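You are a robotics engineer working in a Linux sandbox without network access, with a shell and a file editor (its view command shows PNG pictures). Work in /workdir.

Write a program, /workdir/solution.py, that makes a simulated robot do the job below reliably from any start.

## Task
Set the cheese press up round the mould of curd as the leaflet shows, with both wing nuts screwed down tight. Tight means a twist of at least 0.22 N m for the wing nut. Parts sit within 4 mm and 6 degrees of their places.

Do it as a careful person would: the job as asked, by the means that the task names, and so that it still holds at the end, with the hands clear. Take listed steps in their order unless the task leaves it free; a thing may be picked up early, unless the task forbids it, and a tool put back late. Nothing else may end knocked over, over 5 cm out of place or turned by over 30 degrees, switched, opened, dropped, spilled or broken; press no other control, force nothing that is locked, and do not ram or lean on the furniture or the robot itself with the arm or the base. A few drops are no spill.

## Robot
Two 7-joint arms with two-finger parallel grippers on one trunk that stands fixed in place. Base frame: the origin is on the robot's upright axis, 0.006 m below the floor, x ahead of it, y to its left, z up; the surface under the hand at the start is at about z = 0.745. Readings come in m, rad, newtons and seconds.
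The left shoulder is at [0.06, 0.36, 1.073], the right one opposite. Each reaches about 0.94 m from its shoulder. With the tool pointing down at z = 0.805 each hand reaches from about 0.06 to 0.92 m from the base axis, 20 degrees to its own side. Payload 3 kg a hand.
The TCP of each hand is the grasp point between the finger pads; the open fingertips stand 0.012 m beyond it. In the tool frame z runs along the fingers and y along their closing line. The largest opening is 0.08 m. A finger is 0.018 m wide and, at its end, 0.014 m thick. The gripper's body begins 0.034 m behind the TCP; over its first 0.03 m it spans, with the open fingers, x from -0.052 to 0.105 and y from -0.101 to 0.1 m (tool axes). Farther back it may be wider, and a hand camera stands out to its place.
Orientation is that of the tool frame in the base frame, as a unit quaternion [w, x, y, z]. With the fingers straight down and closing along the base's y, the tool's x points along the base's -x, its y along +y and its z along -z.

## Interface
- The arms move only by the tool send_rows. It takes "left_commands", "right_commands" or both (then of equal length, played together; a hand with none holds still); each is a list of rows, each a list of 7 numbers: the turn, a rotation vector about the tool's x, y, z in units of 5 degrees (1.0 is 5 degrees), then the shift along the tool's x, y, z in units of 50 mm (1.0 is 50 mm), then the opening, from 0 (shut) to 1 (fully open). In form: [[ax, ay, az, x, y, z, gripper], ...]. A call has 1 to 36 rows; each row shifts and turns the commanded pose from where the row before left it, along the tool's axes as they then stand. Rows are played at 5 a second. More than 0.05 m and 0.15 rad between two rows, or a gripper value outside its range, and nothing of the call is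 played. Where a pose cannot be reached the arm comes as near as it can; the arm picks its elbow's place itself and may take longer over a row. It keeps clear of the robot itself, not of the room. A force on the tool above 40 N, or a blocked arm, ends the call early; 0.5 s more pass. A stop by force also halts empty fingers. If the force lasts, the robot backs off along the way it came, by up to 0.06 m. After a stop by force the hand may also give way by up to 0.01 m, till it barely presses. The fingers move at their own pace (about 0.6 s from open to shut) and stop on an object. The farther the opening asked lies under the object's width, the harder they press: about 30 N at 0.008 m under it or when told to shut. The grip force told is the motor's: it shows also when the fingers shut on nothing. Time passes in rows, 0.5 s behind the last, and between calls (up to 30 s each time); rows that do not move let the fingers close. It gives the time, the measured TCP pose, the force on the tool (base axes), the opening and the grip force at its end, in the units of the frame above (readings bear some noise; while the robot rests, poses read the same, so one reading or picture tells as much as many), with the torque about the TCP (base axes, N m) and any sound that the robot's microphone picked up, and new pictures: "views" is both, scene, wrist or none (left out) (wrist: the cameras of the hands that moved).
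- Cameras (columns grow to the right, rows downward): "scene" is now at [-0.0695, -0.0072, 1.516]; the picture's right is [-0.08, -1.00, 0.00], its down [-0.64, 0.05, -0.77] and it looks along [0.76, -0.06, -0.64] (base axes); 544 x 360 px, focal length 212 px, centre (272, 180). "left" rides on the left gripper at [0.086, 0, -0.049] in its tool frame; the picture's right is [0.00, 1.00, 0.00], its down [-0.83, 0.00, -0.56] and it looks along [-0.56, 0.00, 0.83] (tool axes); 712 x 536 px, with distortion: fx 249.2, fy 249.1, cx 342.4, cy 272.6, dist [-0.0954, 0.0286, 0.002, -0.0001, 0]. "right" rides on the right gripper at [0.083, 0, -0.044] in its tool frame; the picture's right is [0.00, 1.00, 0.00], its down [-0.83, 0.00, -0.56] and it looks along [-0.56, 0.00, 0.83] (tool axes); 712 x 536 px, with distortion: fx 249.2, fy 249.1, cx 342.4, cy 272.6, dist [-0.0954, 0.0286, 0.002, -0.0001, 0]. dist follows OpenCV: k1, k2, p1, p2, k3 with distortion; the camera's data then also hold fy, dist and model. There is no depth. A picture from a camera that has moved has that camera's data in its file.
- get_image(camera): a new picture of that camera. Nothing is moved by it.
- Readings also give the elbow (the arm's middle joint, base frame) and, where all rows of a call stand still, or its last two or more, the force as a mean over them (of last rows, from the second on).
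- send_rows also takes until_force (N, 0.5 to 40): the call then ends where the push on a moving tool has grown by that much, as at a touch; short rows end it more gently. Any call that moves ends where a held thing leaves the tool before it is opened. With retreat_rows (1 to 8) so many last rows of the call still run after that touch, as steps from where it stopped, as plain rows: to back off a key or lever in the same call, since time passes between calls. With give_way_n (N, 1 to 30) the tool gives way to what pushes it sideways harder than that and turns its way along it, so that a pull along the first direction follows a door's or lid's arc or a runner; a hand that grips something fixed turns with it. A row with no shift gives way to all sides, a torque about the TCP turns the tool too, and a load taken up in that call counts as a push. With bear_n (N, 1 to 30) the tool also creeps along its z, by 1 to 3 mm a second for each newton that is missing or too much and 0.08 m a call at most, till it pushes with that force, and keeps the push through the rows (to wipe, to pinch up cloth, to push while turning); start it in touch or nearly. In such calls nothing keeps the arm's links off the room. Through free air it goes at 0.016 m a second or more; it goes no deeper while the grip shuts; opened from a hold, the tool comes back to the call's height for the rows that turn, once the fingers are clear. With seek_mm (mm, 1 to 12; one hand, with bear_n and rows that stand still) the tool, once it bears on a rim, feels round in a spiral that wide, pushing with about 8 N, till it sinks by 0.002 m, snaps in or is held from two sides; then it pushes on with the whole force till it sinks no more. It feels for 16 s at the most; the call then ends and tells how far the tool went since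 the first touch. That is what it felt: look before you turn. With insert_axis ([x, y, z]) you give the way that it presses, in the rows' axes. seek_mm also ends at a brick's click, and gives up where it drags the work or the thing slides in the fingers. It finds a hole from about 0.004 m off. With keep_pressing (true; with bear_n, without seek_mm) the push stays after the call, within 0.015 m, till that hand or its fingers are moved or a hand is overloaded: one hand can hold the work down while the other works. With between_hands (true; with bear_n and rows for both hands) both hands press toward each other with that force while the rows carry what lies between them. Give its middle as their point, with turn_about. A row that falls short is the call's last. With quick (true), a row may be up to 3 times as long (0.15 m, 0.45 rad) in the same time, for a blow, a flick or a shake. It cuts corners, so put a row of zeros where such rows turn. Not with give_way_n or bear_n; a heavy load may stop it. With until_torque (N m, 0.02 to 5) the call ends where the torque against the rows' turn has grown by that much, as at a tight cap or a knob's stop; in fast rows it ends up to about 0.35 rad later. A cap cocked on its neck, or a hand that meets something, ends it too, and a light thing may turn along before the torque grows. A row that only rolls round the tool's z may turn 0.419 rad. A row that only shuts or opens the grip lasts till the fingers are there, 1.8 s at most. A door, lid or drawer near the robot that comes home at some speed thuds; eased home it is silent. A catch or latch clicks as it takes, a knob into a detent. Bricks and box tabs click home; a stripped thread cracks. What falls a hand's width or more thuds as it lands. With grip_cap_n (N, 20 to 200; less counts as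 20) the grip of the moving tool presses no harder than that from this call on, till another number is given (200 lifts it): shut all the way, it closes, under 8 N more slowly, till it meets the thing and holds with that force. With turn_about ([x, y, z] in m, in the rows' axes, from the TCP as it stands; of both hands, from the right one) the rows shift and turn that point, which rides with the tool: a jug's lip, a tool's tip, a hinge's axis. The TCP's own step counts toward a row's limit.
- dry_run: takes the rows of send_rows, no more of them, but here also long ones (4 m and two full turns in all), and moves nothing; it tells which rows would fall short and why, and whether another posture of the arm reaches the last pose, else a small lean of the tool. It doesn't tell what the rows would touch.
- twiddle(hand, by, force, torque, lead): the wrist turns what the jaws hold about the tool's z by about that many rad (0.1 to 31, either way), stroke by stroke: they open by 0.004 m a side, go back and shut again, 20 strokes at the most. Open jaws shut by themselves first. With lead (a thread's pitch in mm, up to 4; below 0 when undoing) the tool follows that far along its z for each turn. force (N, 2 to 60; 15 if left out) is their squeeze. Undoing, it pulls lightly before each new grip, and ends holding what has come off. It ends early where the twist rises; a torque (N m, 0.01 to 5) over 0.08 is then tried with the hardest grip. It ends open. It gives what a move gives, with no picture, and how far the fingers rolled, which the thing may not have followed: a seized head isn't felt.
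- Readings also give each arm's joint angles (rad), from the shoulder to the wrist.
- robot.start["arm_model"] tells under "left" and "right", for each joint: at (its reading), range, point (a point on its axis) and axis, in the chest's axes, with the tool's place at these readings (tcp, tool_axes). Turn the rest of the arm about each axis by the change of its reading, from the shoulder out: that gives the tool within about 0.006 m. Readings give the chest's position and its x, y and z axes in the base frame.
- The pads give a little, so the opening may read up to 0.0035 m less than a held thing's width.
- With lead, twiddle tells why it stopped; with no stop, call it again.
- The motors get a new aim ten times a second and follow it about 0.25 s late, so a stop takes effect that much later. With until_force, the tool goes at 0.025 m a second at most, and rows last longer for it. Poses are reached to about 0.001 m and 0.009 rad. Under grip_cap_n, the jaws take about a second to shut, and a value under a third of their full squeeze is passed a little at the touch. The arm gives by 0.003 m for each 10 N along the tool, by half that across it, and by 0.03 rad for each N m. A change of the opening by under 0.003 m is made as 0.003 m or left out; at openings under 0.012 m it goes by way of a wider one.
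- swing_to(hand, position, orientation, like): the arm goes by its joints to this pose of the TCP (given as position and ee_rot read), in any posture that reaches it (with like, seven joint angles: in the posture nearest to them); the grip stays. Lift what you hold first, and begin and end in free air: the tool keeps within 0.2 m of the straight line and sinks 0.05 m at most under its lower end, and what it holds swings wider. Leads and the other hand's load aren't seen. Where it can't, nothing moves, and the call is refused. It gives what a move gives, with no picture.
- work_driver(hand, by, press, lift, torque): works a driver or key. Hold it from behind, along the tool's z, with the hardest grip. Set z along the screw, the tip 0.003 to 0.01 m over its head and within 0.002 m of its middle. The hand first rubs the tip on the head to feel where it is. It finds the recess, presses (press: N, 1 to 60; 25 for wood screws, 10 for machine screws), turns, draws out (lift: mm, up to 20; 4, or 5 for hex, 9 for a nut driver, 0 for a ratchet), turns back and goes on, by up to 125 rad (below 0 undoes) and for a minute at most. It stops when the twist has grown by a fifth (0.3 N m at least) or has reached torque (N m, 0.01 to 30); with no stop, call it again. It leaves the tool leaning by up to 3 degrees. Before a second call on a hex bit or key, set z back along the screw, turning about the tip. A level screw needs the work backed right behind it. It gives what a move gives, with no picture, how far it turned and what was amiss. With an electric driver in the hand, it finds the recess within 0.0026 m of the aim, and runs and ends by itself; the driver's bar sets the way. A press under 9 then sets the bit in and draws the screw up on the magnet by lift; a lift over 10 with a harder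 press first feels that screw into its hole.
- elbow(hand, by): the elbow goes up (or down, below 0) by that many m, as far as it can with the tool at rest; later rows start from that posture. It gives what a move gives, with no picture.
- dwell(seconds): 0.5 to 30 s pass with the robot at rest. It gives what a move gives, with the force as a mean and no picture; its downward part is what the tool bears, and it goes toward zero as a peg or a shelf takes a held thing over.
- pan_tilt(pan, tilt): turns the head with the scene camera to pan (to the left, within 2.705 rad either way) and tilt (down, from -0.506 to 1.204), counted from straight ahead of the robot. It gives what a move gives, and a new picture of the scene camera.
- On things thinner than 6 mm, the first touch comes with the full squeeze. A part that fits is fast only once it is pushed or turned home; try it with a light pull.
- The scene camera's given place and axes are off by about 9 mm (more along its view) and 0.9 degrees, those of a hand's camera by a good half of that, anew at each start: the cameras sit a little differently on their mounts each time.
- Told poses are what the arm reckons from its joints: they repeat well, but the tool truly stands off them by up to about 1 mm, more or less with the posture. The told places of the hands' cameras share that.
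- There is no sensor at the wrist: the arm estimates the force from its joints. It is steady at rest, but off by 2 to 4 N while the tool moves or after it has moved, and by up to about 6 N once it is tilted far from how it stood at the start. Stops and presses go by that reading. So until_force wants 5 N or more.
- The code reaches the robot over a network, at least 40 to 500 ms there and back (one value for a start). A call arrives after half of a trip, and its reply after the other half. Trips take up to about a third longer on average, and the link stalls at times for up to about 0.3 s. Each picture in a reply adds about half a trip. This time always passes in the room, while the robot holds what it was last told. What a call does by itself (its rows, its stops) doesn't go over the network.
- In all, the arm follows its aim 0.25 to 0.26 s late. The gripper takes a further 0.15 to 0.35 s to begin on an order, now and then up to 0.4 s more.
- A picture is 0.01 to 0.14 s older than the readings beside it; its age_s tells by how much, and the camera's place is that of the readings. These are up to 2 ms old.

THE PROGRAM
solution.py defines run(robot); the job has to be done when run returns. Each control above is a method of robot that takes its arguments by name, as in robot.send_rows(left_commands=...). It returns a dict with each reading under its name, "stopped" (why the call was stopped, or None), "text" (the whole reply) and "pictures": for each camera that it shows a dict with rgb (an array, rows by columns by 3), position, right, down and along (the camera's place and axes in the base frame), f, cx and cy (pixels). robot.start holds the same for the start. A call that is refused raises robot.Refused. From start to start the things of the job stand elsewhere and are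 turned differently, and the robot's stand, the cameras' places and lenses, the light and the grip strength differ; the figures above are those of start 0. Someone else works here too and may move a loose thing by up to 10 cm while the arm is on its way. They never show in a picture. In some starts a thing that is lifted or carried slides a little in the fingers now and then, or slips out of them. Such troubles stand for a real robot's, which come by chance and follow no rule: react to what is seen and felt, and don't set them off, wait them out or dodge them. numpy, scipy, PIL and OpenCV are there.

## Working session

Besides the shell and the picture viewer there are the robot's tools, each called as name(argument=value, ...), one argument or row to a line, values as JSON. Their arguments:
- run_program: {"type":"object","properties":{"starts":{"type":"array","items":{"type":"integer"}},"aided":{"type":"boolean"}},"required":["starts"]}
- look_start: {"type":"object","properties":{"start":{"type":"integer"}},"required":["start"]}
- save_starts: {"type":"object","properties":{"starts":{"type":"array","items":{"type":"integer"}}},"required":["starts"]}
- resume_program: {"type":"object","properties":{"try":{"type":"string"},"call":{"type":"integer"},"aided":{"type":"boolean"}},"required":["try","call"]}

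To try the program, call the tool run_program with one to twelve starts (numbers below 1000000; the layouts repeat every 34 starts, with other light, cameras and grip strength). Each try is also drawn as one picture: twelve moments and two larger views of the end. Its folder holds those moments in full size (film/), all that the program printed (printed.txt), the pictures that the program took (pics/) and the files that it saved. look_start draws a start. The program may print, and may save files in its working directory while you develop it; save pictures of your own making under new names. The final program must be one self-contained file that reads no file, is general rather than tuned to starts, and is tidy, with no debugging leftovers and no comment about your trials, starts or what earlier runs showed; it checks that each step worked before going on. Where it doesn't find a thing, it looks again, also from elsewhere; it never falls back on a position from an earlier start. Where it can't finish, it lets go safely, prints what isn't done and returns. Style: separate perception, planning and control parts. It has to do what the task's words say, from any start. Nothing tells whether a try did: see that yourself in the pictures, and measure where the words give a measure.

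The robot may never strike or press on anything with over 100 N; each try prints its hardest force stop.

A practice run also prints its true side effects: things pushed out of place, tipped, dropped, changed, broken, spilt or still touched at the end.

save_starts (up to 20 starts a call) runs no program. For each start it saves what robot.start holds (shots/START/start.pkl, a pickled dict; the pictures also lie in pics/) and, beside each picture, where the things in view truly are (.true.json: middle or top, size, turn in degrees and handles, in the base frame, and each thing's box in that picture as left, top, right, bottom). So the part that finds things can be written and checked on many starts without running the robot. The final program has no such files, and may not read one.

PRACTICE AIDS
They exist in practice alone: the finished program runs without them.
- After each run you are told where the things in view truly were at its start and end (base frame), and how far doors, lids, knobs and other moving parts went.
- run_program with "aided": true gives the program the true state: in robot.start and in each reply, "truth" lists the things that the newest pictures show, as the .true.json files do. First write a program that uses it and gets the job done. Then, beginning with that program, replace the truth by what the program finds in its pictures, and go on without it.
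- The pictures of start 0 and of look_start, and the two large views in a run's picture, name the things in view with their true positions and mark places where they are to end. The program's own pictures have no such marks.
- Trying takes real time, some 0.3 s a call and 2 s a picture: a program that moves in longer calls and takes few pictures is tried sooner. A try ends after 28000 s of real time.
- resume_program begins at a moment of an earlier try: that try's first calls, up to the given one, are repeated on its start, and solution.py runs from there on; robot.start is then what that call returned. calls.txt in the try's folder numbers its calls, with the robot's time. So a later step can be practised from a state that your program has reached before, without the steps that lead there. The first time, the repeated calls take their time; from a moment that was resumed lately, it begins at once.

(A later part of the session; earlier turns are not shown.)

```bash
cd /workdir && cat src/f_control.py
```

```text
# =====================================================================================
# Control
# =====================================================================================

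HOVER = 0.045
TOUCH = 7.0  # N
SURELY_TIGHT = 0.28  # N m; the job asks for 0.22
FULL_TWIST = 0.38  # N m; a moving arm reads the twist only roughly
FEED = 0.85 * PITCH / (2 * np.pi)  # of a nut for each rad of the fingers, which slip on its hub
BOUT = 0.003  # a nut is turned down by so much between two looks
PAST_THE_WINGS = 0.046
ELBOW_UP = [0, 0.25, 0, 1.66, 0, 1.24]  # rad


class Setback(Exception):
    """A step went wrong. It may be tried again after a new look."""

    def __init__(self, what, missing=None):
        super().__init__(what)
        self.missing = missing  # a thing that was not seen at its place


class Hand:
    """Moves one arm, and keeps its last readings."""

    def __init__(self, robot, name, side):
        self.robot, self.name, self.reading = robot, name, robot.start
        chest = Pose(robot.start["chest position"], np.array(robot.start["chest axes"]).T)
        self.limb = Limb(side, chest.outer(robot.start["arm_model"][name]["point"][0]))
        self.mount, self.gap = Mount(Pose()), WIDE_OPEN
        self.load, self.hold = None, None  # the thing in the hand, and its pose in the tool's frame
        self.rules, self.watch = None, None  # how that thing is handled, and watched

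    @property
    def pose(self):
        w, x, y, z = self.reading[self.name + "_ee_rot"]
        return Pose(self.reading[self.name + "_position"],
                    Rotation.from_quat([x, y, z, w]).as_matrix())

    @property
    def width(self):
        return self.reading[self.name + "_gripper_width"]

    @property
    def grips(self):
        return max(self.rules.width - 0.005, 0.0015) < self.width < self.rules.width + 0.003

    @property
    def slouch(self):
        """How far, in rad, the arm has drifted from the posture with its elbow up."""
        return np.abs(self.reading[self.name + "_joint angles"])[[2, 4]].max()

    def order(self, control, **arguments):
        """Use one of the robot's controls, and check that the load is still there."""
        try:
            self.reading = getattr(self.robot, control)(**arguments)
        except self.robot.Refused as refusal:
            raise Setback(f"the robot refused: {refusal}") from refusal
        if self.load:
            self.load.pose = self.pose @ self.hold
            if not self.grips:
                name, self.load = self.load.shape.name, None
                raise Setback(f"the {name} has left the fingers")

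    def raise_elbow(self):
        position, orientation, joints = (list(self.reading[self.name + key])
                                         for key in ("_position", "_ee_rot", "_joint angles"))
        with suppress(Setback):
            self.order("swing_to", hand=self.name, position=position, orientation=orientation,
                       like=ELBOW_UP + joints[6:])

    def follow(self, poses, **options):
        """Take the tool through the poses, a row each. Returns whether it was stopped."""
        rows = []
        for before, after in zip([self.pose, *poses], poses):
            step = before.inverse() @ after
            rows.append(np.r_[np.degrees(rotvec(step.R)) / 5, step.p / 0.05,
                              self.gap / WIDE_OPEN].tolist())
        for start in range(0, len(rows), 36):
            self.order("send_rows", **{self.name + "_commands": rows[start:start + 36]}, **options)
            if self.reading["stopped"]:
                return True
        return False

    def move(self, goal, step=0.03):
        """Go straight to the goal through free air."""
        if self.follow(list(self.limb.between(self.pose, goal, step, 7.5))):
            raise Setback(f"the {self.name} arm was {self.reading['stopped']}")

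    def feel(self, goal, force=TOUCH, step=0.004):
        """Go slowly to the goal, but only up to a touch. Returns whether there was one."""
        return self.follow(list(self.limb.between(self.pose, goal, step)), until_force=force)

    def home_in(self, goal, force=TOUCH + 2):
        """Come down to the goal in stages, each of which makes up for the last one's error."""
        heights = [h for h in (0.008, 0.004, 0) if self.pose.p[2] - goal.p[2] > 1.5 * h]
        return any(self.feel(goal + height * Z, force) for height in heights)

    def set_gap(self, gap, **options):
        if gap != self.gap:
            self.gap = gap
            self.follow([self.pose] * 2, **options)

    def release(self):
        self.load = None
        self.set_gap(self.rules.gap)

    def start_thread(self):
        self.follow([self.pose @ standing((0, 0, 0), by) for by in range(10, 91, 10)], bear_n=5)

    def screw(self, depth):
        """Turn the gripped nut down. Returns about how far it went, and if the twist stopped it."""
        self.order("twiddle", hand=self.name, by=depth / FEED, lead=1000 * PITCH, torque=FULL_TWIST)
        outcome = self.reading["fingers rolled"] * FEED, bool(self.reading["stopped"])
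        self.set_gap(PAST_THE_WINGS)
        return outcome

    def squeeze(self):
        """Shut the jaws and open them again. Returns the twist about the upright that this made.

        The arm rests meanwhile, so that the error of its reading drops out.
        """
        twists = []
        for gap, force in ((self.gap, 200), (0, 20), (self.gap, 200)):
            self.set_gap(gap, grip_cap_n=force)
            twists.append(self.reading[self.name + "_ft_torque"][2])
        return np.dot(twists, [-0.5, 1, -0.5])

    def look(self):
        picture = self.robot.get_image(camera=self.name)["pictures"][self.name]
        return View(picture, self.mount, self.pose, self.width)


class Fitter:
    """Sets the press up, step by step."""

    def __init__(self, robot):
        self.robot, self.scene = robot, Scene(ROUGH_TABLE)
        self.hands = [Hand(robot, "left", 1), Hand(robot, "right", -1)]
        self.planner = Planner(self.scene, [hand.limb for hand in self.hands])
        self.rounds = itertools.count()
        self.tight, self.in_doubt = False, None

    # ---- getting about

    def travel(self, hand, goal):
        corners = self.planner.route(hand.limb, hand.pose, goal, hand.width, hand.load)
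        if corners is None:
            raise Setback(f"the {hand.name} arm finds no free way")
        for corner in corners:
            hand.move(corner, 0.02 if hand.load else 0.03)

    def park(self, hand):
        rest = self.planner.rest_pose(hand.limb)
        if norm(hand.pose.p - rest.p) > 0.02:
            self.travel(hand, rest)
        if hand.slouch > 0.5:
            hand.raise_elbow()

    def engage(self, limb):
        """The hand of that arm, with the other one out of its way."""
        hand, other = sorted(self.hands, key=lambda hand: hand.limb is not limb)
        self.park(other)
        if hand.slouch > 0.8:
            self.park(hand)
        return hand

    # ---- looking round

    def tour(self):
        """Views of the whole table, by one hand after the other."""
        views, round_number = [], next(self.rounds)
        for limb in self.planner.limbs:
            hand = self.engage(limb)
            for pose in survey_poses(limb, round_number):
                self.travel(hand, pose)
                hand.set_gap(WIDE_OPEN)
                views.append(hand.look())
        return views

    def close_views(self, point):
        """Views of the table round a point, from lower down."""
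        limb = min(self.planner.limbs, key=lambda limb: norm(point - limb.shoulder))
        hand, views = self.engage(limb), []
        away = bearing(point - limb.shoulder) + 20 * np.sin(2.0 * next(self.rounds))
        room = self.planner.room_test(limb, hand.pose, WIDE_OPEN, None)
        for ahead, aside in ((0.07, 0.0), (0.02, 0.05), (0.0, -0.04)):
            poses = (tool_pose(point + turn(Z, away) @ (ahead - back, aside, rise), away)
                     for rise, back in lattice([0.14, 0.20, 0.30], np.arange(0, 0.25, 0.03)))
            pose = next((p for p in poses if limb.strain(p) < 1 and room(p) > 0.025), None)
            if pose:
                self.travel(hand, pose)
                views.append(hand.look())
        return views

    def survey(self):
        """Calibrate the hands' cameras and find all the things."""
        for hand in self.hands:
            hand.move(hand.pose + max(ROUGH_TABLE + 0.36 - hand.pose.p[2], 0) * Z)
        views = []
        for _ in range(3):
            fresh = self.tour()
            views += fresh
            missing = [f"{hand.name} hand's fingers" for hand in self.hands
                       if calibrate([view for view in views if view.mount is hand.mount]) < 0.5]
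            missing = missing or self.scene.take_stock(LARGE_THINGS, fresh)
            if not missing:
                board = self.scene.all(BOARD)[0]
                missing = self.scene.take_stock(FITTINGS, self.close_views(board.pose.p), board)
            if not missing:
                return self.scene.stake_out()
        raise Setback("can't find: " + ", ".join(missing))

    def measure(self, thing, views, slack, freedom=ON_ITS_SUPPORT):
        """The thing's pose as the views show it, within slack of where it is thought to be."""
        others = self.scene.others(thing, *(hand.load for hand in self.hands))
        seen = fit(settle(thing, views, others, slack), views, freedom, others)
        if evidence(seen, views, others) < 0.45:
            raise Setback(f"the {thing.shape.name} is not where it was expected", thing)
        return seen.pose

    def follow_base(self, views):
        base = self.scene.base
        self.scene.move(base, self.measure(base, views, 0.014))
        return base.pose

    def approach(self, hand, thing, hover_over):
        """Come to hover over a thing, wherever the camera shows it to be on arrival."""
        self.in_doubt = thing
        for _ in range(3):
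            side = self.planner.side_view(hand.limb, hand.pose, hover_over(thing), hand.width)
            self.travel(hand, side)
            views = [hand.look()]
            thing.pose = self.measure(thing, views, 0.014)
            self.travel(hand, hover_over(thing))
            views.append(hand.look())
            latest = self.measure(thing, views[1:], 0.014)
            if norm(latest.p - thing.pose.p) < 0.004:
                freedom = UPRIGHT if self.scene.sunk(thing) else ABOUT_LEVEL
                freedom = ASKEW if thing.pose.tilt > 2 else freedom
                thing.pose = fit(thing, views, freedom, self.scene.others(thing)).pose
                return
            thing.pose = latest
        raise Setback(f"the {thing.shape.name} doesn't keep its place")

    # ---- taking and seating parts

    def seat_for(self, step, guide_pose=None):
        """A step's seat, reckoned from what guides it if that has been measured."""
        base = guide_pose + -step.guide_level * Z if guide_pose else self.scene.base.pose
        return Seat(step.place(base), step.entry - step.level)

    def bring_within_reach(self, thing, seat):
        """A plan to take the thing to its seat; it is first brought nearer where need be."""
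        for _ in range(6):
            plan = not thing.fallen and self.planner.transfer(thing, seat)
            if plan and plan.cost < 4.5:
                return plan
            shift = self.planner.shift(thing, seat)
            if isinstance(shift, Drag):
                self.slide(shift)
            elif shift:
                self.set_down(self.take(thing, shift), shift.seat)
            elif plan:
                return plan
            else:
                break
        raise Setback(f"the {thing.shape.name} is out of reach")

    def slide(self, drag):
        """Bear on a bar with shut fingertips, and slide it over the table."""
        hand, bar = self.engage(drag.limb), drag.bar
        poses = [place @ drag.press for place in drag.track]
        hand.set_gap(0)
        self.approach(hand, bar, lambda bar: bar.pose @ drag.press + 0.025 * Z)
        start = bar.pose @ drag.press
        if norm(start.p - poses[0].p) > 0.006:
            return
        if not hand.feel(start + -0.008 * Z, 6, 0.002) or hand.pose.p[2] > start.p[2] + 0.006:
            raise Setback(f"the fingers did not meet the {bar.shape.name}")
        offset = hand.pose.p - poses[0].p - 0.002 * Z
        stopped = hand.follow([pose + offset for leg in zip(poses[:1] + poses, poses)
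                               for pose in hand.limb.between(*leg, 0.008, 3)])
        bar.pose = standing(flat((hand.pose @ drag.press.inverse()).p) + self.scene.table * Z,
                            drag.track[-1].yaw)
        hand.move(hand.pose + 0.025 * Z)
        if stopped:
            raise Setback(f"the {bar.shape.name} would not slide")
        bar.pose = self.measure(bar, [hand.look()], 0.014)

    def take(self, thing, plan):
        """Grip the thing and lift it clear. Returns the hand that holds it."""
        hand = self.engage(plan.limb)
        self.poise(hand, thing, plan.grasp)
        self.grip(hand, thing, plan.grasp)
        hand.load, hand.watch = thing, HoldWatch(thing.shape, hand.hold, hand.look())
        hand.hold = hand.watch.hold
        hand.move(hand.pose + max(hand.rules.lift, self.scene.sunk(thing) + 0.01) * Z, 0.006)
        return hand

    def poise(self, hand, thing, grasp):
        hand.rules = grasp.rules
        hand.set_gap(grasp.rules.gap)
        self.approach(hand, thing, lambda thing: grasp.on(thing) + HOVER * Z)

    def grip(self, hand, thing, grasp):
        goal = grasp.on(thing)
        if (hand.home_in(goal) and hand.pose.p[2] > goal.p[2] + 0.003
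                and tip_level(hand.pose, hand.gap) > thing.lowest):
            raise Setback(f"the fingers met something above the {thing.shape.name}")
        hand.set_gap(0)
        if not hand.grips:
            raise Setback(f"the fingers did not get the {thing.shape.name}")
        hand.hold = centred(hand.pose.inverse() @ thing.pose,
                            replace(grasp, cant=0).on(thing).inverse() @ thing.pose)

    def check_hold(self, hand, view):
        """See how the load lies in the fingers."""
        if not hand.watch.update(view):
            raise Setback(f"the {hand.load.shape.name} has turned in the fingers")
        hand.hold = hand.watch.hold
        hand.load.pose = hand.pose @ hand.hold
        view.load = hand.load.at(hand.load.pose)
        return view

    def carry_to(self, hand, seat):
        """The pose from which the load can be let down on to a seat."""
        cost, pose = self.planner.placing(hand.limb, hand.load, hand.rules, hand.hold, seat)
        if cost >= BARRED:
            raise Setback(f"the {hand.load.shape.name} can't be seated as it is held")
        return pose + (seat.entry + 0.018) * Z

    def set_down(self, hand, seat):
        self.travel(hand, self.carry_to(hand, seat))
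        self.check_hold(hand, hand.look())
        hand.move(self.carry_to(hand, seat))
        self.let_down(hand)

    def let_down(self, hand):
        """Lower the load till it meets what is under it, and let go of it there."""
        thing = hand.load
        lowest = min(thing.lowest, tip_level(hand.pose, hand.rules.gap) - 0.003)
        hand.feel(hand.pose + (self.scene.table - 0.003 - lowest) * Z, step=0.002)
        hand.release()
        thing.pose = self.scene.resting(thing, self.scene.others(thing)).pose
        hand.move(hand.pose + 0.04 * Z, 0.01)

    def sight_seat(self, hand, step):
        """Carry the load over its seat, and measure that seat from two sides on the way."""
        hover, views = self.carry_to(hand, self.seat_for(step)), []
        for pose in self.planner.sighting_poses(hand.limb, hand.pose, hover, hand.width, hand.load):
            self.travel(hand, pose)
            views.append(self.check_hold(hand, hand.look()))
        if step.guide in PLAY:
            guide = Thing(step.guide, self.follow_base(views))
            pose = fit(guide, views, PLAY[step.guide], reaches=(2, 1.5, 1.5)).pose
        else:
            pose = self.measure(self.scene.all(step.guide)[0], views, 0.005, ABOUT_LEVEL)
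        return self.seat_for(step, pose)

    def enter(self, hand, seat, offset):
        """Start the load on its way down to a seat. Returns whether all its foot has got in."""
        load, depth = hand.load, min(seat.entry, 0.009)
        if not hand.home_in(seated_pose(hand, seat) + offset + (seat.entry + 0.003) * Z):
            hand.feel(hand.pose + -(depth + 0.003) * Z, step=0.002)
        self.check_hold(hand, hand.look())
        foot = load.pose.outer(flat(load.shape.skin))
        return foot[:, 2].max() < seat.pose.p[2] + seat.entry - 0.003

    def lower(self, hand, seat):
        """Let the load go on down. Returns whether it has come to its seat.

        It is not pressed there, since the bars rock on the pusher.
        """
        for _ in range(3):
            height = hand.load.pose.p[2] - seat.pose.p[2]
            hand.feel(hand.pose + (hand.rules.drop - height) * Z, step=0.003)
            if hand.load.pose.p[2] - seat.pose.p[2] < hand.rules.slack:
                return True
            self.check_hold(hand, hand.look())
            height = hand.load.pose.p[2] - seat.pose.p[2]
            hand.feel(seated_pose(hand, seat) + (height + 0.003) * Z)
        return False

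    def insert(self, hand, step):
        """Let the load down on to its seat, and let go of it once it is there."""
        thing = hand.load
        for attempt in range(8):
            if attempt % 2 == 0:
                seat = self.sight_seat(hand, step)
            offset = 0.0005 * np.sqrt(attempt) * heading(137.5 * attempt)
            if self.enter(hand, seat, offset) and self.lower(hand, seat):
                hand.release()
                thing.pose = standing(flat(thing.pose.p) + seat.pose.p[2] * Z, thing.pose.yaw)
                hand.move(hand.pose + max(seat.entry, HOVER) * Z, 0.015)
                return
            if hand.feel(hand.pose + (seat.pose.p[2] + seat.entry + 0.015 - thing.lowest) * Z, 12):
                hand.release()
                break
            self.check_hold(hand, hand.look())
        raise Setback(f"the {thing.shape.name} won't go home")

    def install(self, step):
        seat = self.seat_for(step)
        thing = self.in_doubt = self.planner.next_part(step.shape)
        hand = self.take(thing, self.bring_within_reach(thing, seat))
        self.insert(hand, step)
        thing.pose = self.measure(thing, [hand.look()], 0.003)
        if not self.scene.seated(step):
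            raise Setback(f"the {thing.shape.name} sits off its place")

    # ---- screwing the nuts down

    @contextmanager
    def steadied(self, nut):
        """Gives the hand that is to turn a nut, while the other one holds the loose base down."""
        def unfitness(hand):
            across = hand.limb.side * (nut.pose.p - self.scene.base.pose.p)[1] < 0
            return hand.limb.strain(self.nut_grasp(hand, nut).on(nut) + HOVER * Z) + 10 * across

        hand, helper = sorted(self.hands, key=unfitness)
        pose = self.planner.steadying(helper.limb, nut)
        if not pose:
            raise Setback("there is no room to hold the base down")
        self.park(hand)
        helper.set_gap(0)
        self.travel(helper, pose + 0.03 * Z)
        try:
            if not helper.feel(pose + -0.008 * Z) or helper.pose.p[2] > pose.p[2] + 0.006:
                raise Setback("the fingers did not meet the base")
            helper.follow([helper.pose] * 6, bear_n=14, keep_pressing=True)
            yield hand
        finally:
            helper.move(helper.pose + 0.03 * Z, 0.01)

    def nut_grasp(self, hand, nut):
        """The grasp of a nut's hub that leaves the wrist room to turn it on."""
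        return min((Grasp(NUT_ON_ITS_ROD, axes) for axes in facings(nut)),
                   key=lambda grasp: abs(hand.limb.roll(grasp.on(nut)) - 40))

    def see_wings(self, nut, view):
        nut.pose = Pose(nut.pose.p, self.measure(nut, [view], 0.005).R)

    def holds_tight(self, hand, nut):
        """Whether the nut stands the twist of jaws that shut askew on its wings."""
        self.see_wings(nut, hand.look())
        askew = self.nut_grasp(hand, nut).on(nut) @ standing((0, 0, 0), 50)
        hand.move(Pose(hand.pose.p, askew.R))
        return hand.squeeze() > SURELY_TIGHT

    def screw_down(self, nut, tight):
        """Screw a nut down till it meets its washer, or on till it is tight."""
        down = self.scene.table + NUT_DOWN
        with self.steadied(nut) as hand:
            for _ in range(12):
                grasp, reckoned = self.nut_grasp(hand, nut), nut.pose.p[2]
                self.poise(hand, nut, grasp)
                nut.pose += (reckoned - nut.pose.p[2]) / 2 * Z
                self.grip(hand, nut, grasp)
                height = nut.pose.p[2] - down
                if height > 0.0045:
                    hand.start_thread()
                depth, stopped = hand.screw(BOUT if tight else np.clip(height, BOUT / 20, BOUT))
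                nut.pose += -depth * Z
                done = stopped and self.holds_tight(hand, nut) if tight else height < BOUT
                hand.move(hand.pose + HOVER * Z, 0.015)
                view = hand.look()
                self.follow_base([view])
                self.see_wings(nut, view)
                if done and nut.pose.p[2] < down + 0.003:
                    return
        raise Setback("a wing nut won't go down tight")

    def tighten(self):
        """The bars rock on the pusher, so one nut comes tight only once the other one is down."""
        other, one = sorted(self.scene.all(NUT), key=lambda nut: nut.pose.p[1])
        for nut, tight in ((one, False), (other, True), (one, True)):
            self.screw_down(nut, tight)
        self.tight = True

    # ---- setbacks

    def free_hands(self):
        """Put down what the hands hold, and lift them clear of everything."""
        for hand in self.hands:
            if hand.load:
                self.put_aside(hand)
            hand.set_gap(hand.gap or min(hand.width + 0.012, WIDE_OPEN))
            hand.move(self.planner.way_up(hand.limb, hand.pose, hand.width), 0.012)

    def recover(self, setback):
        """Free the hands, and find the part and everything else anew."""
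        self.free_hands()
        views = self.tour()
        for lost in dict.fromkeys([setback.missing or self.in_doubt, self.in_doubt]):
            self.scene.refresh(views, lost)
            self.scene.refresh(self.close_views(flat(lost.pose.p) + self.scene.table * Z), lost)

    def put_aside(self, hand):
        """Put the load down on a free part of the table or, failing that, right where it is."""
        for pose in itertools.islice(self.planner.lay_bys(hand.limb, hand.pose, hand.load), 10):
            with suppress(Setback):
                self.travel(hand, pose)
                break
            if not hand.load:
                return
        self.let_down(hand)

    def do(self, step):
        if step.shape is PIN and not self.tight:
            self.tighten()
        if not self.scene.seated(step):
            self.install(step)

    def persevere(self, step):
        """Do a step, with a new look round after each setback."""
        setback = None
        for _ in range(10):
            try:
                if setback:
                    print(f"Looking again: {setback}.")
                    self.recover(setback)
                return self.do(step)
            except Setback as latest:
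                setback = latest
        raise setback

    def withdraw(self):
        with suppress(Setback):
            self.free_hands()
        for hand in self.hands:
            with suppress(Setback):
                self.park(hand)

    def assemble(self):
        to_do = list(STEPS)
        try:
            self.survey()
            while to_do:
                self.persevere(to_do[0])
                to_do.pop(0)
            print("The press is set up, and both wing nuts are tight.")
        except Setback as setback:
            print(f"Giving up: {setback}.")
            print("Not fitted:", ", ".join(step.shape.name for step in to_do) + ".")
            if not self.tight:
                print("The wing nuts are not tight.")
        self.withdraw()


def seated_pose(hand, seat):
    """The tool's pose that puts the load upright on its seat, with the least turn."""
    now = hand.load.pose
    upright = Pose(seat.pose.p, aligning(now.R[:, 2], Z) @ now.R)
    if hand.load.shape in BARS:
        upright = min(same_looks(hand.load.shape, seat.pose), key=upright.angle_to)
    return upright @ hand.hold.inverse()


def centred(hold, planned):
    """A part's pose in the hand once the pads have brought it to their middle."""
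    hold = hold.turned(aligning(hold.R @ planned.R[1], Y), PAD_MIDDLE * Z)
    return hold + (planned.p[1] - hold.p[1]) * Y


def run(robot):
    Fitter(robot).assemble()
```

```bash
cd /workdir && cat src/e_planning.py
```

```text
# =====================================================================================
# Planning
# =====================================================================================

DOWN = np.diag([-1.0, 1.0, -1.0])
WIDE_OPEN = 0.08
BARRED = 100  # the cost of what can't be done
DRAG_STEP = 0.02
ROOMY = 0.03  # more clearance than this is of no further use


def tool_pose(point, twist, pointing=-Z):
    """With no twist, the hand's camera is on the side towards the robot."""
    return Pose(point, aligning(-Z, pointing) @ turn(Z, twist) @ DOWN)


def twist_of(pose):
    return bearing(-aligning(pose.R[:, 2], -Z) @ pose.R[:, 0])


def beads(a, b, radius):
    """Spheres (x, y, z, radius) strung from a to b."""
    a, b = np.array([*a, radius]), np.array([*b, radius])
    count = int(norm(b - a) / radius) + 1
    return a + (b - a) * (np.arange(count + 1) / count)[:, None]


HAND = np.vstack(
    [beads((s * x, -y, z), (s * x, y, z), radius) for s in (-1, 1)
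     for x, y, z, radius in ((0.011, 0.093, -0.043, 0.009), (0.010, 0.088, -0.066, 0.015),
                             (0.015, 0.085, -0.095, 0.018))]
    + [beads((0, -0.03, -0.044), (0, 0.03, -0.044), 0.01),
       beads((-0.038, 0, -0.061), (-0.038, 0, -0.073), 0.019),
       beads((0.088, 0, -0.065), (0.099, 0, -0.068), 0.021),
       beads((0.035, 0, -0.097), (0.08, 0, -0.075), 0.007),
       beads((0, -0.045, -0.14), (0, 0.045, -0.14), 0.047)])
FINGER = np.vstack([beads((x, 0.005, 0.007), (x, 0.0095, 0.007), 0.005) for x in (-0.004, 0.004)]
                   + [beads((0, 0.008, -0.002), (0, 0.018, -0.024), 0.009)])


def finger_beads(gap):
    one = FINGER + [0, gap / 2, 0, 0]
    return np.vstack([one, one * [1, -1, 1, 1]])


def carried(pose, spheres):
    return np.c_[pose.outer(spheres[:, :3]), spheres[:, 3]]


def dots(points):
    return np.c_[points, np.zeros(len(points))]


def clearance(spheres, things, floor=-np.inf):
    """The least distance from the spheres to the things and to a level floor, up to ROOMY."""
    least = min(ROOMY, (spheres[:, 2] - spheres[:, 3]).min() - floor)
    for thing in things:
        reach = thing.shape.extent + least + spheres[:, 3]
        near = spheres[norm(spheres[:, :3] - thing.middle) < reach]
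        if len(near):
            least = min(least, (thing.distance(near[:, :3]) - near[:, 3]).min())
    return least


class Limb:
    """What an arm reaches, and the room that it takes up, with its elbow up."""

    UPPER_ARM, FOREARM, STRETCH, ROLL = 0.3266, 0.3928, 0.715, 156

    def __init__(self, side, shoulder):
        self.side, self.shoulder = side, shoulder  # side is 1 on the left, -1 on the right

    @lru_cache(maxsize=8)
    def posture(self, pose):
        """The last joint's hub, the wrist's centre, the elbow, and the forearm's axis."""
        axis = pose.R[:, 2]
        hub = pose.p - 0.207 * axis
        forearm = unit(hub - self.shoulder) - 0.6 * Z
        for _ in range(2):
            wrist = hub - 0.088 * unit(forearm - (forearm @ axis) * axis)
            length = norm(wrist - self.shoulder)
            line = (wrist - self.shoulder) / length
            down = unit(line[2] * line - Z)
            dip = np.arccos(min((self.FOREARM ** 2 + length ** 2 - self.UPPER_ARM ** 2)
                                / (2 * self.FOREARM * length), 1))
            forearm = np.cos(dip + 0.21) * line + np.sin(dip + 0.21) * down
        return hub, wrist, wrist - self.FOREARM * (np.cos(dip) * line + np.sin(dip) * down), forearm

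    def roll(self, pose):
        """How far the last joint stands from the middle of its range."""
        return wrap(bearing(-self.posture(pose)[3] @ pose.R) + 45 * self.side)

    def strain(self, pose):
        """Zero for an easy pose, more towards the joints' limits, BARRED beyond them."""
        _, wrist, _, forearm = self.posture(pose)
        line, axis = wrist - self.shoulder, pose.R[:, 2]
        swing = angle_between(cross(axis, forearm), cross(line, Z))
        spare = np.array([(self.STRETCH - norm(line)) / 0.02, (norm(line) - 0.3) / 0.05,
                          (self.ROLL - abs(self.roll(pose))) / 30, (100 - swing) / 30,
                          (angle_between(forearm, axis) - 5) / 15])
        return np.maximum(1 - spare, 0).sum() + BARRED * (spare.min() < 0)

    def body(self, pose):
        """Spheres round the forearm, the wrist and the hand, without the fingers."""
        hub, wrist, elbow, _ = self.posture(pose)
        fork = wrist + 0.075 * self.side * unit(cross(wrist - hub, pose.R[:, 2]))
        return np.vstack([carried(pose, HAND), beads(hub, wrist, 0.066), beads(wrist, elbow, 0.07),
                          beads(fork, (wrist + elbow) / 2, 0.068)])

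    def touching(self, point, lean, inwards, twist):
        """The tool's pose with its shut fingertips down on a point, leaning away from the arm."""
        away = bearing(point - self.shoulder) - self.side * inwards
        pose = tool_pose(point, away + twist, turn(Z, away) @ turn(Y, -lean) @ -Z)
        return pose + pose.R @ (np.clip(10 * pose.R[2], -1, 1) * [0.009, 0.014, 0.012])

    def between(self, a, b, step=0.015, degrees=6.0):
        """Poses on from a to b, twisting the way round that the last joint allows."""
        twists = [twist_of(a), twist_of(b)]
        swing = bearing(b.p - self.shoulder) - bearing(a.p - self.shoulder)
        about = self.roll(b) - self.roll(a) + swing
        by = about + wrap(twists[1] - twists[0] - about)
        lean = angle_between(a.R[:, 2], b.R[:, 2])
        count = int(max(norm(b.p - a.p) / step, (abs(by) + lean) / degrees)) + 1
        for share in np.arange(1, count + 1) / count:
            yield tool_pose(a.p + share * (b.p - a.p), twists[0] + share * by,
                            unit(a.R[:, 2] + share * (b.R[:, 2] - a.R[:, 2])))


@dataclass(frozen=True)
class Handling:
    """How a part is taken."""

    width: float  # between the pads
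    gap: float  # the opening to come and go with
    level: float  # of the pads' middle above the part's foot
    floor: float  # the fingertips stay this far above its foot
    lift: float  # that brings it clear of its peg
    spots: tuple = ((0.0, 0.0),)  # for the pads, seen from above; they close along the part's y
    leans: tuple = (0, 15, 30, 45)
    drop: float = 0.0005  # it is let go this far above its seat
    slack: float = 0.003  # or, at a touch, this far
    cants: tuple = (0,)
    tips: tuple = (0,)  # it rights itself if it is set down tipped by so much
    roll: float = 0  # about the fingers; 90 takes a fallen part by its ends


HANDLING = {
    TRAY: Handling(0.004, 0.020, 0.017, 0.009, 0.02, ((0, 0.060), (0, -0.060)), (0, 15, 30)),
    MOULD: Handling(0.0035, 0.024, 0.070, 0.0, 0.02, ((0, 0.0435), (0, -0.0435))),
    FOLLOWER: Handling(0.022, 0.040, 0.023, 0.013, 0.02),
    PUSHER: Handling(0.040, 0.060, 0.045, 0.0, 0.02),
    PRESSURE_BAR: Handling(0.036, 0.052, 0.011, 0.003, 0.02, ((-0.047, 0), (-0.054, 0)), (0, 10)),
    TOP_BAR: Handling(0.036, 0.052, 0.010, 0.003, 0.02, ((0, 0), (-0.025, 0), (-0.05, 0)),
                      (0, 10, 20)),
    SPRING: Handling(0.020, 0.034, 0.038, 0.0, 0.04, slack=0.012),
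    WASHER: Handling(0.024, 0.038, 0.003, -0.008, 0.025, drop=0.006, slack=0.011),
    NUT: Handling(0.0176, 0.030, 0.009, 0.002, 0.025, leans=(0, 10, 20, 30)),
    PIN: Handling(0.016, 0.034, 0.075, 0.0, 0.04),
}
NUT_ON_ITS_ROD = replace(HANDLING[NUT], level=0.0105)
NUT_BY_ITS_WINGS = [Handling(0.0037, 0.013, 0.018, 0.012, 0.025, ((-0.016, 0), (0.016, 0))),
                    Handling(0.039, 0.047, 0.017, 0.010, 0.025, leans=(0,), roll=90)]
BAR_BY_ITS_END = replace(HANDLING[TOP_BAR], leans=(0, 18, 28, 38), cants=(0, 6),
                         spots=((-0.097, 0), (0.097, 0)))


def from_its_side(width, level, tips=(0,), leans=(*range(30, 91, 6), 100, 110, 120, 135), **more):
    return Handling(width, width + 0.009, level, 0.0005, 0.025, leans=leans, tips=tips, **more)


# The ways to take a part that has fallen over. The first is the best for standing it up.
WHEN_FALLEN = {
    MOULD: [from_its_side(0.0035, 0.070, spots=HANDLING[MOULD].spots)],
    PUSHER: [from_its_side(0.040, 0.045), from_its_side(0.040, 0.015),
             from_its_side(0.060, 0.030, leans=(90,), roll=90)],
    SPRING: [from_its_side(0.020, 0.031, (0, -9, 9)), from_its_side(0.020, 0.020),
             from_its_side(0.020, 0.009), from_its_side(0.040, 0.020, leans=(90,), roll=90)],
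    NUT: [from_its_side(0.039, 0.014, (0, -20, 20)), from_its_side(0.021, 0.010, leans=(90,), roll=90)],
    PIN: [from_its_side(0.016, 0.075), *(from_its_side(0.007, level) for level in (0.05, 0.03, 0.01))],
}


def handlings(thing):
    """The ways to take a part as it lies, the usual one first."""
    usual = HANDLING[thing.shape]
    if thing.fallen:
        return WHEN_FALLEN.get(thing.shape, [])
    return [usual, replace(usual, gap=usual.width + 0.007), *NUT_BY_ITS_WINGS * (thing.shape is NUT)]


def facings(thing):
    """The axes that a part may be reckoned to have. The y of a fallen one is level."""
    if not thing.fallen:
        return [pose.R for pose in same_looks(thing.shape, thing.pose)]
    return [axes_of(cross(up, thing.pose.R[:, 2]), thing.pose.R[:, 2]) for up in (Z, -Z)]


def tip_level(pose, gap):
    """The level of the fingers' lowest corner."""
    return pose.p[2] - abs(pose.R[2]) @ [0.009, gap / 2 + 0.014, 0.012]


@dataclass(frozen=True)
class Grasp:
    """A way to take a part."""

    rules: Handling
    facing: np.ndarray  # the axes that the part is reckoned to have
    spot: tuple = (0, 0)
    lean: float = 0  # about the closing line
    cant: float = 0  # of the closing line, which adds to the reach

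    def on(self, thing):
        """The tool's pose for this grasp of the thing as it now lies."""
        frame = Pose(thing.pose.p, aligning(self.facing[:, 2], thing.pose.R[:, 2]) @ self.facing)
        if thing.shape.period or thing.fallen:
            frame = min((Pose(frame.p, axes) for axes in facings(thing)), key=frame.angle_to)
        cant = turn(X, self.cant * np.sign(frame.R[0, 1]))
        pads = frame @ Pose((*self.spot, self.rules.level), cant @ DOWN @ turn(Y, self.lean))
        pose = pads @ standing(-PAD_MIDDLE * Z, self.rules.roll)
        return pose + max(thing.lowest + self.rules.floor - tip_level(pose, self.rules.gap), 0) * Z


@dataclass
class Seat:
    """Where a part belongs, and from how far above it has to be let down."""

    pose: Pose
    entry: float


@dataclass
class Transfer:
    limb: Limb
    grasp: Grasp
    seat: Seat
    cost: float


@dataclass
class Drag:
    bar: Thing
    limb: Limb
    press: Pose  # of the tool, in the bar's frame
    track: list  # the bar's poses
    cost: float


class Planner:
    """Chooses arms, grasps and ways among the things of a scene."""

    def __init__(self, scene, limbs):
        self.scene, self.limbs = scene, limbs

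    def column_cost(self, limb, pose, rise, gap, thing):
        """How awkward it is to come straight down to this pose, at a thing, and to leave it."""
        strain = max(limb.strain(pose), limb.strain(pose + rise * Z))
        if strain >= BARRED:
            return strain + 20
        steps = np.linspace(0, rise, int(rise / 0.026) + 2)[:, None, None] * [0, 0, 1, 0]
        others = self.scene.others(thing)
        body = clearance(np.vstack(limb.body(pose) + steps), others, self.scene.table)
        cost = strain + 3 * (1 - body / ROOMY) ** 2
        if body < 0.002:
            return BARRED + cost
        between_tips = flat(pose.outer(0.012 * Z)) + tip_level(pose, gap) * Z
        beside = [other for other in others if other.distance(between_tips) > 0.003]
        fingers = clearance(np.vstack(carried(pose, finger_beads(gap)) + steps), beside)
        return cost + max(1 - fingers / 0.01, 0) + BARRED * (fingers < 0.001)

    def grasp_cost(self, limb, pose, rise, rules, thing):
        return (self.column_cost(limb, pose, rise, rules.gap, thing) + abs(limb.roll(pose)) / 400
                + 3 * abs(pose.R[2, 1]))

    def pick_cost(self, limb, thing, grasp):
        pose = grasp.on(thing)
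        cost = self.grasp_cost(limb, pose, 0.05, grasp.rules, thing)
        return BARRED if cost < BARRED and clearance(carried(pose, HAND), [thing]) < 0.003 else cost

    def placing(self, limb, thing, rules, hold, seat):
        """The cost and the tool's pose for seating a part that has this pose in the hand."""
        options, seated = [], thing.at(seat.pose)
        if seated.fallen:
            hold = Pose(hold.p, axes_of(Y, hold.R[:, 2]))
        for axes, tip in itertools.product(facings(seated), rules.tips):
            pose = Pose(seat.pose.p, axes) @ hold.inverse()
            pose = pose.turned(turn(pose.R[:, 1], tip), seat.pose.p)
            options.append((self.grasp_cost(limb, pose, seat.entry + 0.02, rules, thing)
                            + abs(tip) / 30, pose))
        return min(options, key=first)

    def styles(self, rules):
        """Arms and grasps to take a part with, the most upright first."""
        leans = sorted({s * lean for lean in rules.leans for s in (-1, 1)}, key=abs)
        for lean, cant, spot, limb in itertools.product(leans, rules.cants, rules.spots, self.limbs):
            yield limb, Grasp(rules, np.eye(3), spot, lean, cant)

    def picks(self, thing, ways):
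        """The cost, arm and grasp of each style in which the thing can be taken, the best first."""
        found = []
        for limb, style in itertools.chain(*map(self.styles, ways)):
            cost = abs(style.lean) / (60 if thing.fallen else 20) + 10 * abs(style.spot[0])
            grasps = (replace(style, facing=axes) for axes in facings(thing))
            found.append(min(((cost + self.pick_cost(limb, thing, grasp), limb, grasp)
                              for grasp in grasps), key=first))
        return sorted((pick for pick in found if pick[0] < BARRED), key=first)

    def transfer(self, thing, seat, picks=None):
        """The best way to take a part so that the same grasp seats it, or None."""
        best = Transfer(None, None, seat, BARRED)
        for cost, limb, grasp in self.picks(thing, handlings(thing)[:1]) if picks is None else picks:
            if cost < best.cost:
                hold = grasp.on(thing).inverse() @ thing.pose
                cost += self.placing(limb, thing, grasp.rules, hold, seat)[0]
                best = min(best, Transfer(limb, grasp, seat, cost), key=lambda plan: plan.cost)
        return best if best.limb else None

    def next_part(self, shape):
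        """Of the loose parts of a kind: one that is half fitted, else one that can be taken."""
        return min(self.scene.loose(shape), key=lambda thing: (
            -self.scene.sunk(thing), not self.picks(thing, handlings(thing)[:1]), thing.pose.p[1]))

    def handy_test(self, thing, seat=None):
        """A test of whether the part, standing at some pose, would be easy to take to the seat.

        With no seat: whether it would be easy to lift by one of its ends.
        """
        rules = replace(HANDLING[thing.shape], leans=(0, 10)) if seat else BAR_BY_ITS_END
        upright, grasps = thing.at(Pose()), []
        for limb, style in self.styles(rules):
            pose = style.on(upright)
            if not seat or self.placing(limb, thing, rules, pose.inverse(), seat)[0] < 3:
                grasps += [(limb, look @ pose) for look in same_looks(thing.shape, Pose())]
        limit = 0.8 if seat else 1.6
        return lambda place: any(
            self.column_cost(limb, place @ pose, 0.05, rules.gap + 0.01, thing) < limit
            for limb, pose in grasps)

    def free_places(self, thing, lying=False):
        """Poses in which the table has room for the thing, the nearest first."""
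        model = posed(thing.shape, ON_ITS_SIDE).pose if lying else Pose()
        yaws = range(0, 360 if lying else thing.shape.period or 1, 30)
        places = (standing(spot, yaw) @ model for spot in self.scene.spots_for(thing) for yaw in yaws)
        return (place for place in places if self.scene.on_table(thing.at(place))
                and clearance(dots(thing.at(place).skin), self.scene.others(thing)) >= ROOMY)

    def lay_bys(self, limb, now, load):
        """Poses of the tool from which its load, as it is held, can be let down on free table."""
        others = self.scene.others(load)
        for spot in self.scene.spots_for(load):
            for by in (0, -45, 45, -90, 90):
                pose = now.turned(turn(Z, by), load.middle) + (spot - load.middle)
                pose += (load.middle[2] - load.lowest + 0.01) * Z
                there = load.at(pose @ now.inverse() @ load.pose)
                if (self.scene.on_table(there) and clearance(dots(there.skin), others) > 0.02
                        and self.column_cost(limb, pose, 0.05, WIDE_OPEN, load) < 3):
                    yield pose + 0.04 * Z

    def transfer_to_any(self, thing, ways, places):
        """The best of the first few transfers that there are to these places; or None."""
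        picks = self.picks(thing, ways)
        plans = (self.transfer(thing, Seat(place, 0.0), picks)
                 for place in itertools.islice(places, 300 * bool(picks)))
        return cheapest(itertools.islice(filter(None, plans), 5))

    def relay(self, thing, seat):
        """A transfer to a free place on the table from which the part is easy to take; or None."""
        places = filter(self.handy_test(thing, seat), self.free_places(thing))
        if thing.shape in BARS:
            return self.transfer_to_any(thing, [BAR_BY_ITS_END], places)
        ways = [replace(way, leans=[lean for lean in way.leans if lean < 80]) for way in handlings(thing)]
        return self.transfer_to_any(thing, ways, itertools.islice(places, 60))

    def turn_round(self, thing):
        """A transfer that lays a fallen part down so that it can be stood up; or None."""
        def promising(place):
            upright = Seat(standing(flat(place.p) + self.scene.table * Z, place.yaw), 0.0)
            return self.transfer(thing.at(place), upright)

        places = filter(promising, self.free_places(thing, lying=True))
        return self.transfer_to_any(thing, handlings(thing), places)

    def room_test(self, limb, now, gap, load):
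        """A measure of the room round the arm, the hand and its load at any pose of the tool."""
        things, extras = self.scene.others(load), finger_beads(gap)
        if load:
            extras = np.vstack([extras, dots(now.inner(load.skin))])
        return lambda pose: clearance(np.vstack([limb.body(pose), carried(pose, extras)]), things,
                                      self.scene.table)

    def rest_pose(self, limb):
        """High up at the arm's own side of the work, out of the other arm's way."""
        aside = max(limb.side * 0.52, self.scene.bounds[0][1] + 0.02)
        return tool_pose((0.68, aside, ROUGH_TABLE + 0.36), -20 * limb.side)

    def way_up(self, limb, pose, gap):
        """The highest pose, up to well over the rods, to which an empty hand can rise straight."""
        room = self.room_test(limb, pose, gap, None)
        while pose.p[2] < self.scene.table + ROD_TOP + 0.07:
            higher = pose + 0.02 * Z
            if limb.strain(higher) >= BARRED or room(higher) < min(room(pose), 0.004) - 0.002:
                break
            pose = higher
        return pose

    def side_view(self, limb, now, hover, gap, load=None):
        """A pose near the hovering one from which the camera sees its target another way."""
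        room, level = self.room_test(limb, now, gap, load), turn(Z, twist_of(hover))
        for rise, shift in itertools.product(
                (0.015, 0.04, 0.08), ((0.06, 0.025), (0.06, -0.025), (0.03, 0.04), (0.03, -0.04),
                                      (0, 0.05), (0, -0.05), (-0.02, 0.05), (-0.02, -0.05))):
            pose = hover + level @ (*shift, rise)
            if limb.strain(pose) < BARRED and room(pose) > 0.012:
                return pose
        return hover

    def sighting_poses(self, limb, now, hover, gap, load):
        """Poses from which the camera sees past the load to its seat, and last the hovering one."""
        room = self.room_test(limb, now, gap, load)
        beside = [hover @ Pose(aside * Y) for aside in (-0.045, 0.045) if load.shape in BARS]
        beside = [pose for pose in beside if limb.strain(pose) < BARRED and room(pose) > 0.012]
        beside.sort(key=lambda pose: norm(pose.p - now.p))
        return [*(beside or [self.side_view(limb, now, hover, gap, load)]), hover]

    def route(self, limb, start, goal, gap, load=None):
        """The corners of a free way from start to goal, or None. A load is carried low."""
        room = self.room_test(limb, start, gap, load)
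        ends = [(end.p, room(end) - 0.002) for end in (start, goal)]

        def free(pose):
            wanted = min(0.016, *(have + 0.3 * max(norm(pose.p - p) - 0.06, 0) for p, have in ends))
            reached = limb.strain(pose) < BARRED or norm(pose.p - start.p) < 0.03
            return reached and room(pose) >= wanted

        for vias in self.detours(limb, start, goal, 4 if load else 0):
            if all(map(free, vias)):
                legs = list(zip([start] + vias, vias + [goal]))
                if all(free(pose) for leg in legs for pose in limb.between(*leg)):
                    return vias + [goal]
        return None

    def detours(self, limb, start, goal, height_cost):
        """Pairs of poses to pass through, the cheapest first."""
        yield []
        straight = [start, *limb.between(start, goal)]
        low, high = min(start.p[2], goal.p[2]), self.scene.table + 0.42
        dice, count = np.random.default_rng(0), 1200
        shares = np.sort(dice.uniform(-0.4, 1.4, (2, count, 2)).clip(0, 1))
        points = start.p + shares[0, ..., None] * (goal.p - start.p)
        points += dice.normal(0, 0.09, (count, 2, 3)) * (dice.random((count, 2, 1)) < 0.6)
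        points[..., 2] = low + (high - low) * dice.random((count, 1)) ** 1.5
        points[..., 2] = np.maximum(points[..., 2], [start.p[2], goal.p[2]])
        cost = (norm(points[:, 0] - start.p) + norm(points[:, 1] - points[:, 0])
                + norm(goal.p - points[:, 1]) + height_cost * points[..., 2].max(1))
        for i in np.argsort(cost):
            yield [Pose(point, straight[round(share * (len(straight) - 1))].R)
                   for point, share in zip(points[i], shares[1, i])]

    def track(self, limb, bar, along, goal):
        """The poses of a bar that an arm draws by one point till it meets a goal; [] if it can't."""
        others = self.scene.others(bar)
        margin = min(0.005, clearance(dots(bar.skin), others) - 0.001)
        order, seen = itertools.count(), set()
        queue = [(0, next(order), [bar.pose])]
        while queue and len(seen) < 2500:
            spent, _, poses = heapq.heappop(queue)
            slid = bar.at(poses[-1])
            cell = (*np.round(slid.pose.p[:2] / [0.007, 0.016]), round(slid.pose.yaw / 6))
            if cell in seen or not self.scene.on_table(slid):
                continue
            room = clearance(dots(slid.skin), others)
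            if room < margin:
                continue
            seen.add(cell)
            if len(poses) > 1 and goal(slid.pose):
                return poses
            point = slid.pose.outer(along * X)
            for pull in (DRAG_STEP * heading(way) for way in range(0, 360, 15)):
                homewards = slid.pose.R @ pull @ unit(flat(limb.shoulder - point)) / DRAG_STEP
                if homewards > -0.5 and pull[0] * np.sign(along) > -0.4 * DRAG_STEP:
                    trailing = along * pull[1] / (along ** 2 + 0.08 ** 2)
                    pose = slid.pose.turned(spin(trailing * Z), point) + slid.pose.R @ pull
                    effort = 1 + 4 * abs(trailing) + 3 * max(-homewards, 0) + (room < 0.012)
                    heapq.heappush(queue, (spent + effort, next(order), poses + [pose]))
        return []

    def press(self, limb, bar, along, track):
        """The drag by shut fingertips that takes a bar the farthest and safest along a track."""
        others, point = self.scene.others(bar), bar.pose.outer((along, 0, bar.shape.height))

        def drag_for(choice):
            pose = limb.touching(point, *choice)
            press, rooms = bar.pose.inverse() @ pose, []
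            for pose in (pose + 0.025 * Z, *(place @ press for place in track)):
                strain = limb.strain(pose)
                room = 0 if strain > BARRED else clearance(limb.body(pose), others, self.scene.table)
                rooms.append(room - 0.002 * strain)
                if rooms[-1] < 0.002:
                    break
            kept = [room for room in rooms if room >= 0.002]
            cost, left = BARRED + 10 * (3 - len(kept)), len(track) + 1 - len(kept)
            if len(kept) > 2:
                cost = 3 * bool(left) + left + len(kept) / 10 + 4 * (1 - min(kept) / ROOMY) ** 2
            cost += choice[0] / 200 - np.tanh(min(rooms[-1], 0) / ROOMY) + strain % BARRED / 10
            return Drag(bar, limb, press, track[:len(kept) - 1], cost)

        best = differential_evolution(lambda choice: drag_for(choice).cost,
                                      [(5, 58), (-20, 100), (-90, 270)],
                                      maxiter=25, popsize=12, tol=0, seed=0, polish=False)
        return drag_for(best.x)

    def drag(self, bar, goal):
        """A way to slide a bar to, or at least towards, a pose that meets a goal; or None."""
        drags = []
        for limb, along in itertools.product(self.limbs, (-0.083, 0, 0.083)):
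            if norm(flat(bar.pose.outer(along * X) - limb.shoulder)) < 0.94:
                track = self.track(limb, bar, along, goal)
                drags.append(track and self.press(limb, bar, along, track))
        return cheapest(drags)

    def shift(self, thing, seat):
        """The drag or the relay that brings an awkwardly placed part nearer to hand; or None."""
        if thing.shape not in BARS:
            return self.relay(thing, seat) or thing.fallen and self.turn_round(thing)
        drag = self.drag(thing, self.handy_test(thing, seat))
        if drag and drag.cost < 2.5:
            return drag
        return (self.relay(thing, seat)
                or cheapest([drag, self.drag(thing, self.handy_test(thing))])
                or self.make_way(thing))

    def steadying(self, limb, nut):
        """The pose in which a hand bears on the base while the other one turns a nut; or None."""
        corners = self.scene.base.pose.outer(lattice([-0.1, 0.1], [-0.055, 0.055], [BASE_TOP]))
        corner = corners[norm(corners - limb.shoulder).argmin()]
        options = []
        for choice in lattice([30, 40, 50, 60], range(-20, 61, 20), range(-90, 270, 45)):
            pose = limb.touching(corner, *choice)
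            if clearance(limb.body(pose + 0.03 * Z), [Thing(SWEEP, nut.pose)]) > 0.02:
                options.append((self.column_cost(limb, pose + 0.01 * Z, 0.02, 0, None)
                                + choice[0] / 100 + abs(limb.roll(pose)) / 400, pose))
        cost, pose = min(options, key=first, default=(BARRED, None))
        return pose if cost < BARRED else None

    def make_way(self, bar):
        """A drag that takes the other bar well away from this one; or None."""
        others = [thing for shape in BARS for thing in self.scene.loose(shape) if thing is not bar]
        return cheapest(self.drag(other, lambda pose: norm(pose.p - bar.pose.p) > 0.42)
                        for other in others if norm(other.pose.p - bar.pose.p) < 0.40)


def cheapest(plans):
    return min((plan for plan in plans if plan and plan.cost < BARRED), key=lambda plan: plan.cost,
               default=None)


def survey_poses(limb, round_number):
    """Poses high above the table from which a hand's camera sees it all; others in each round."""
    shift = 0.03 * min(round_number, 1) * heading(100.0 * round_number)
    return [tool_pose((x, limb.side * y, ROUGH_TABLE + z) + shift, limb.side * twist)
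            for x, y, z, twist in ((0.60, 0.36, 0.34, 0), (0.75, 0.32, 0.33, 20),
                                   (0.70, 0.24, 0.33, -110), (0.72, 0.12, 0.33, -25),
                                   (0.63, 0.04, 0.34, -70))]
```

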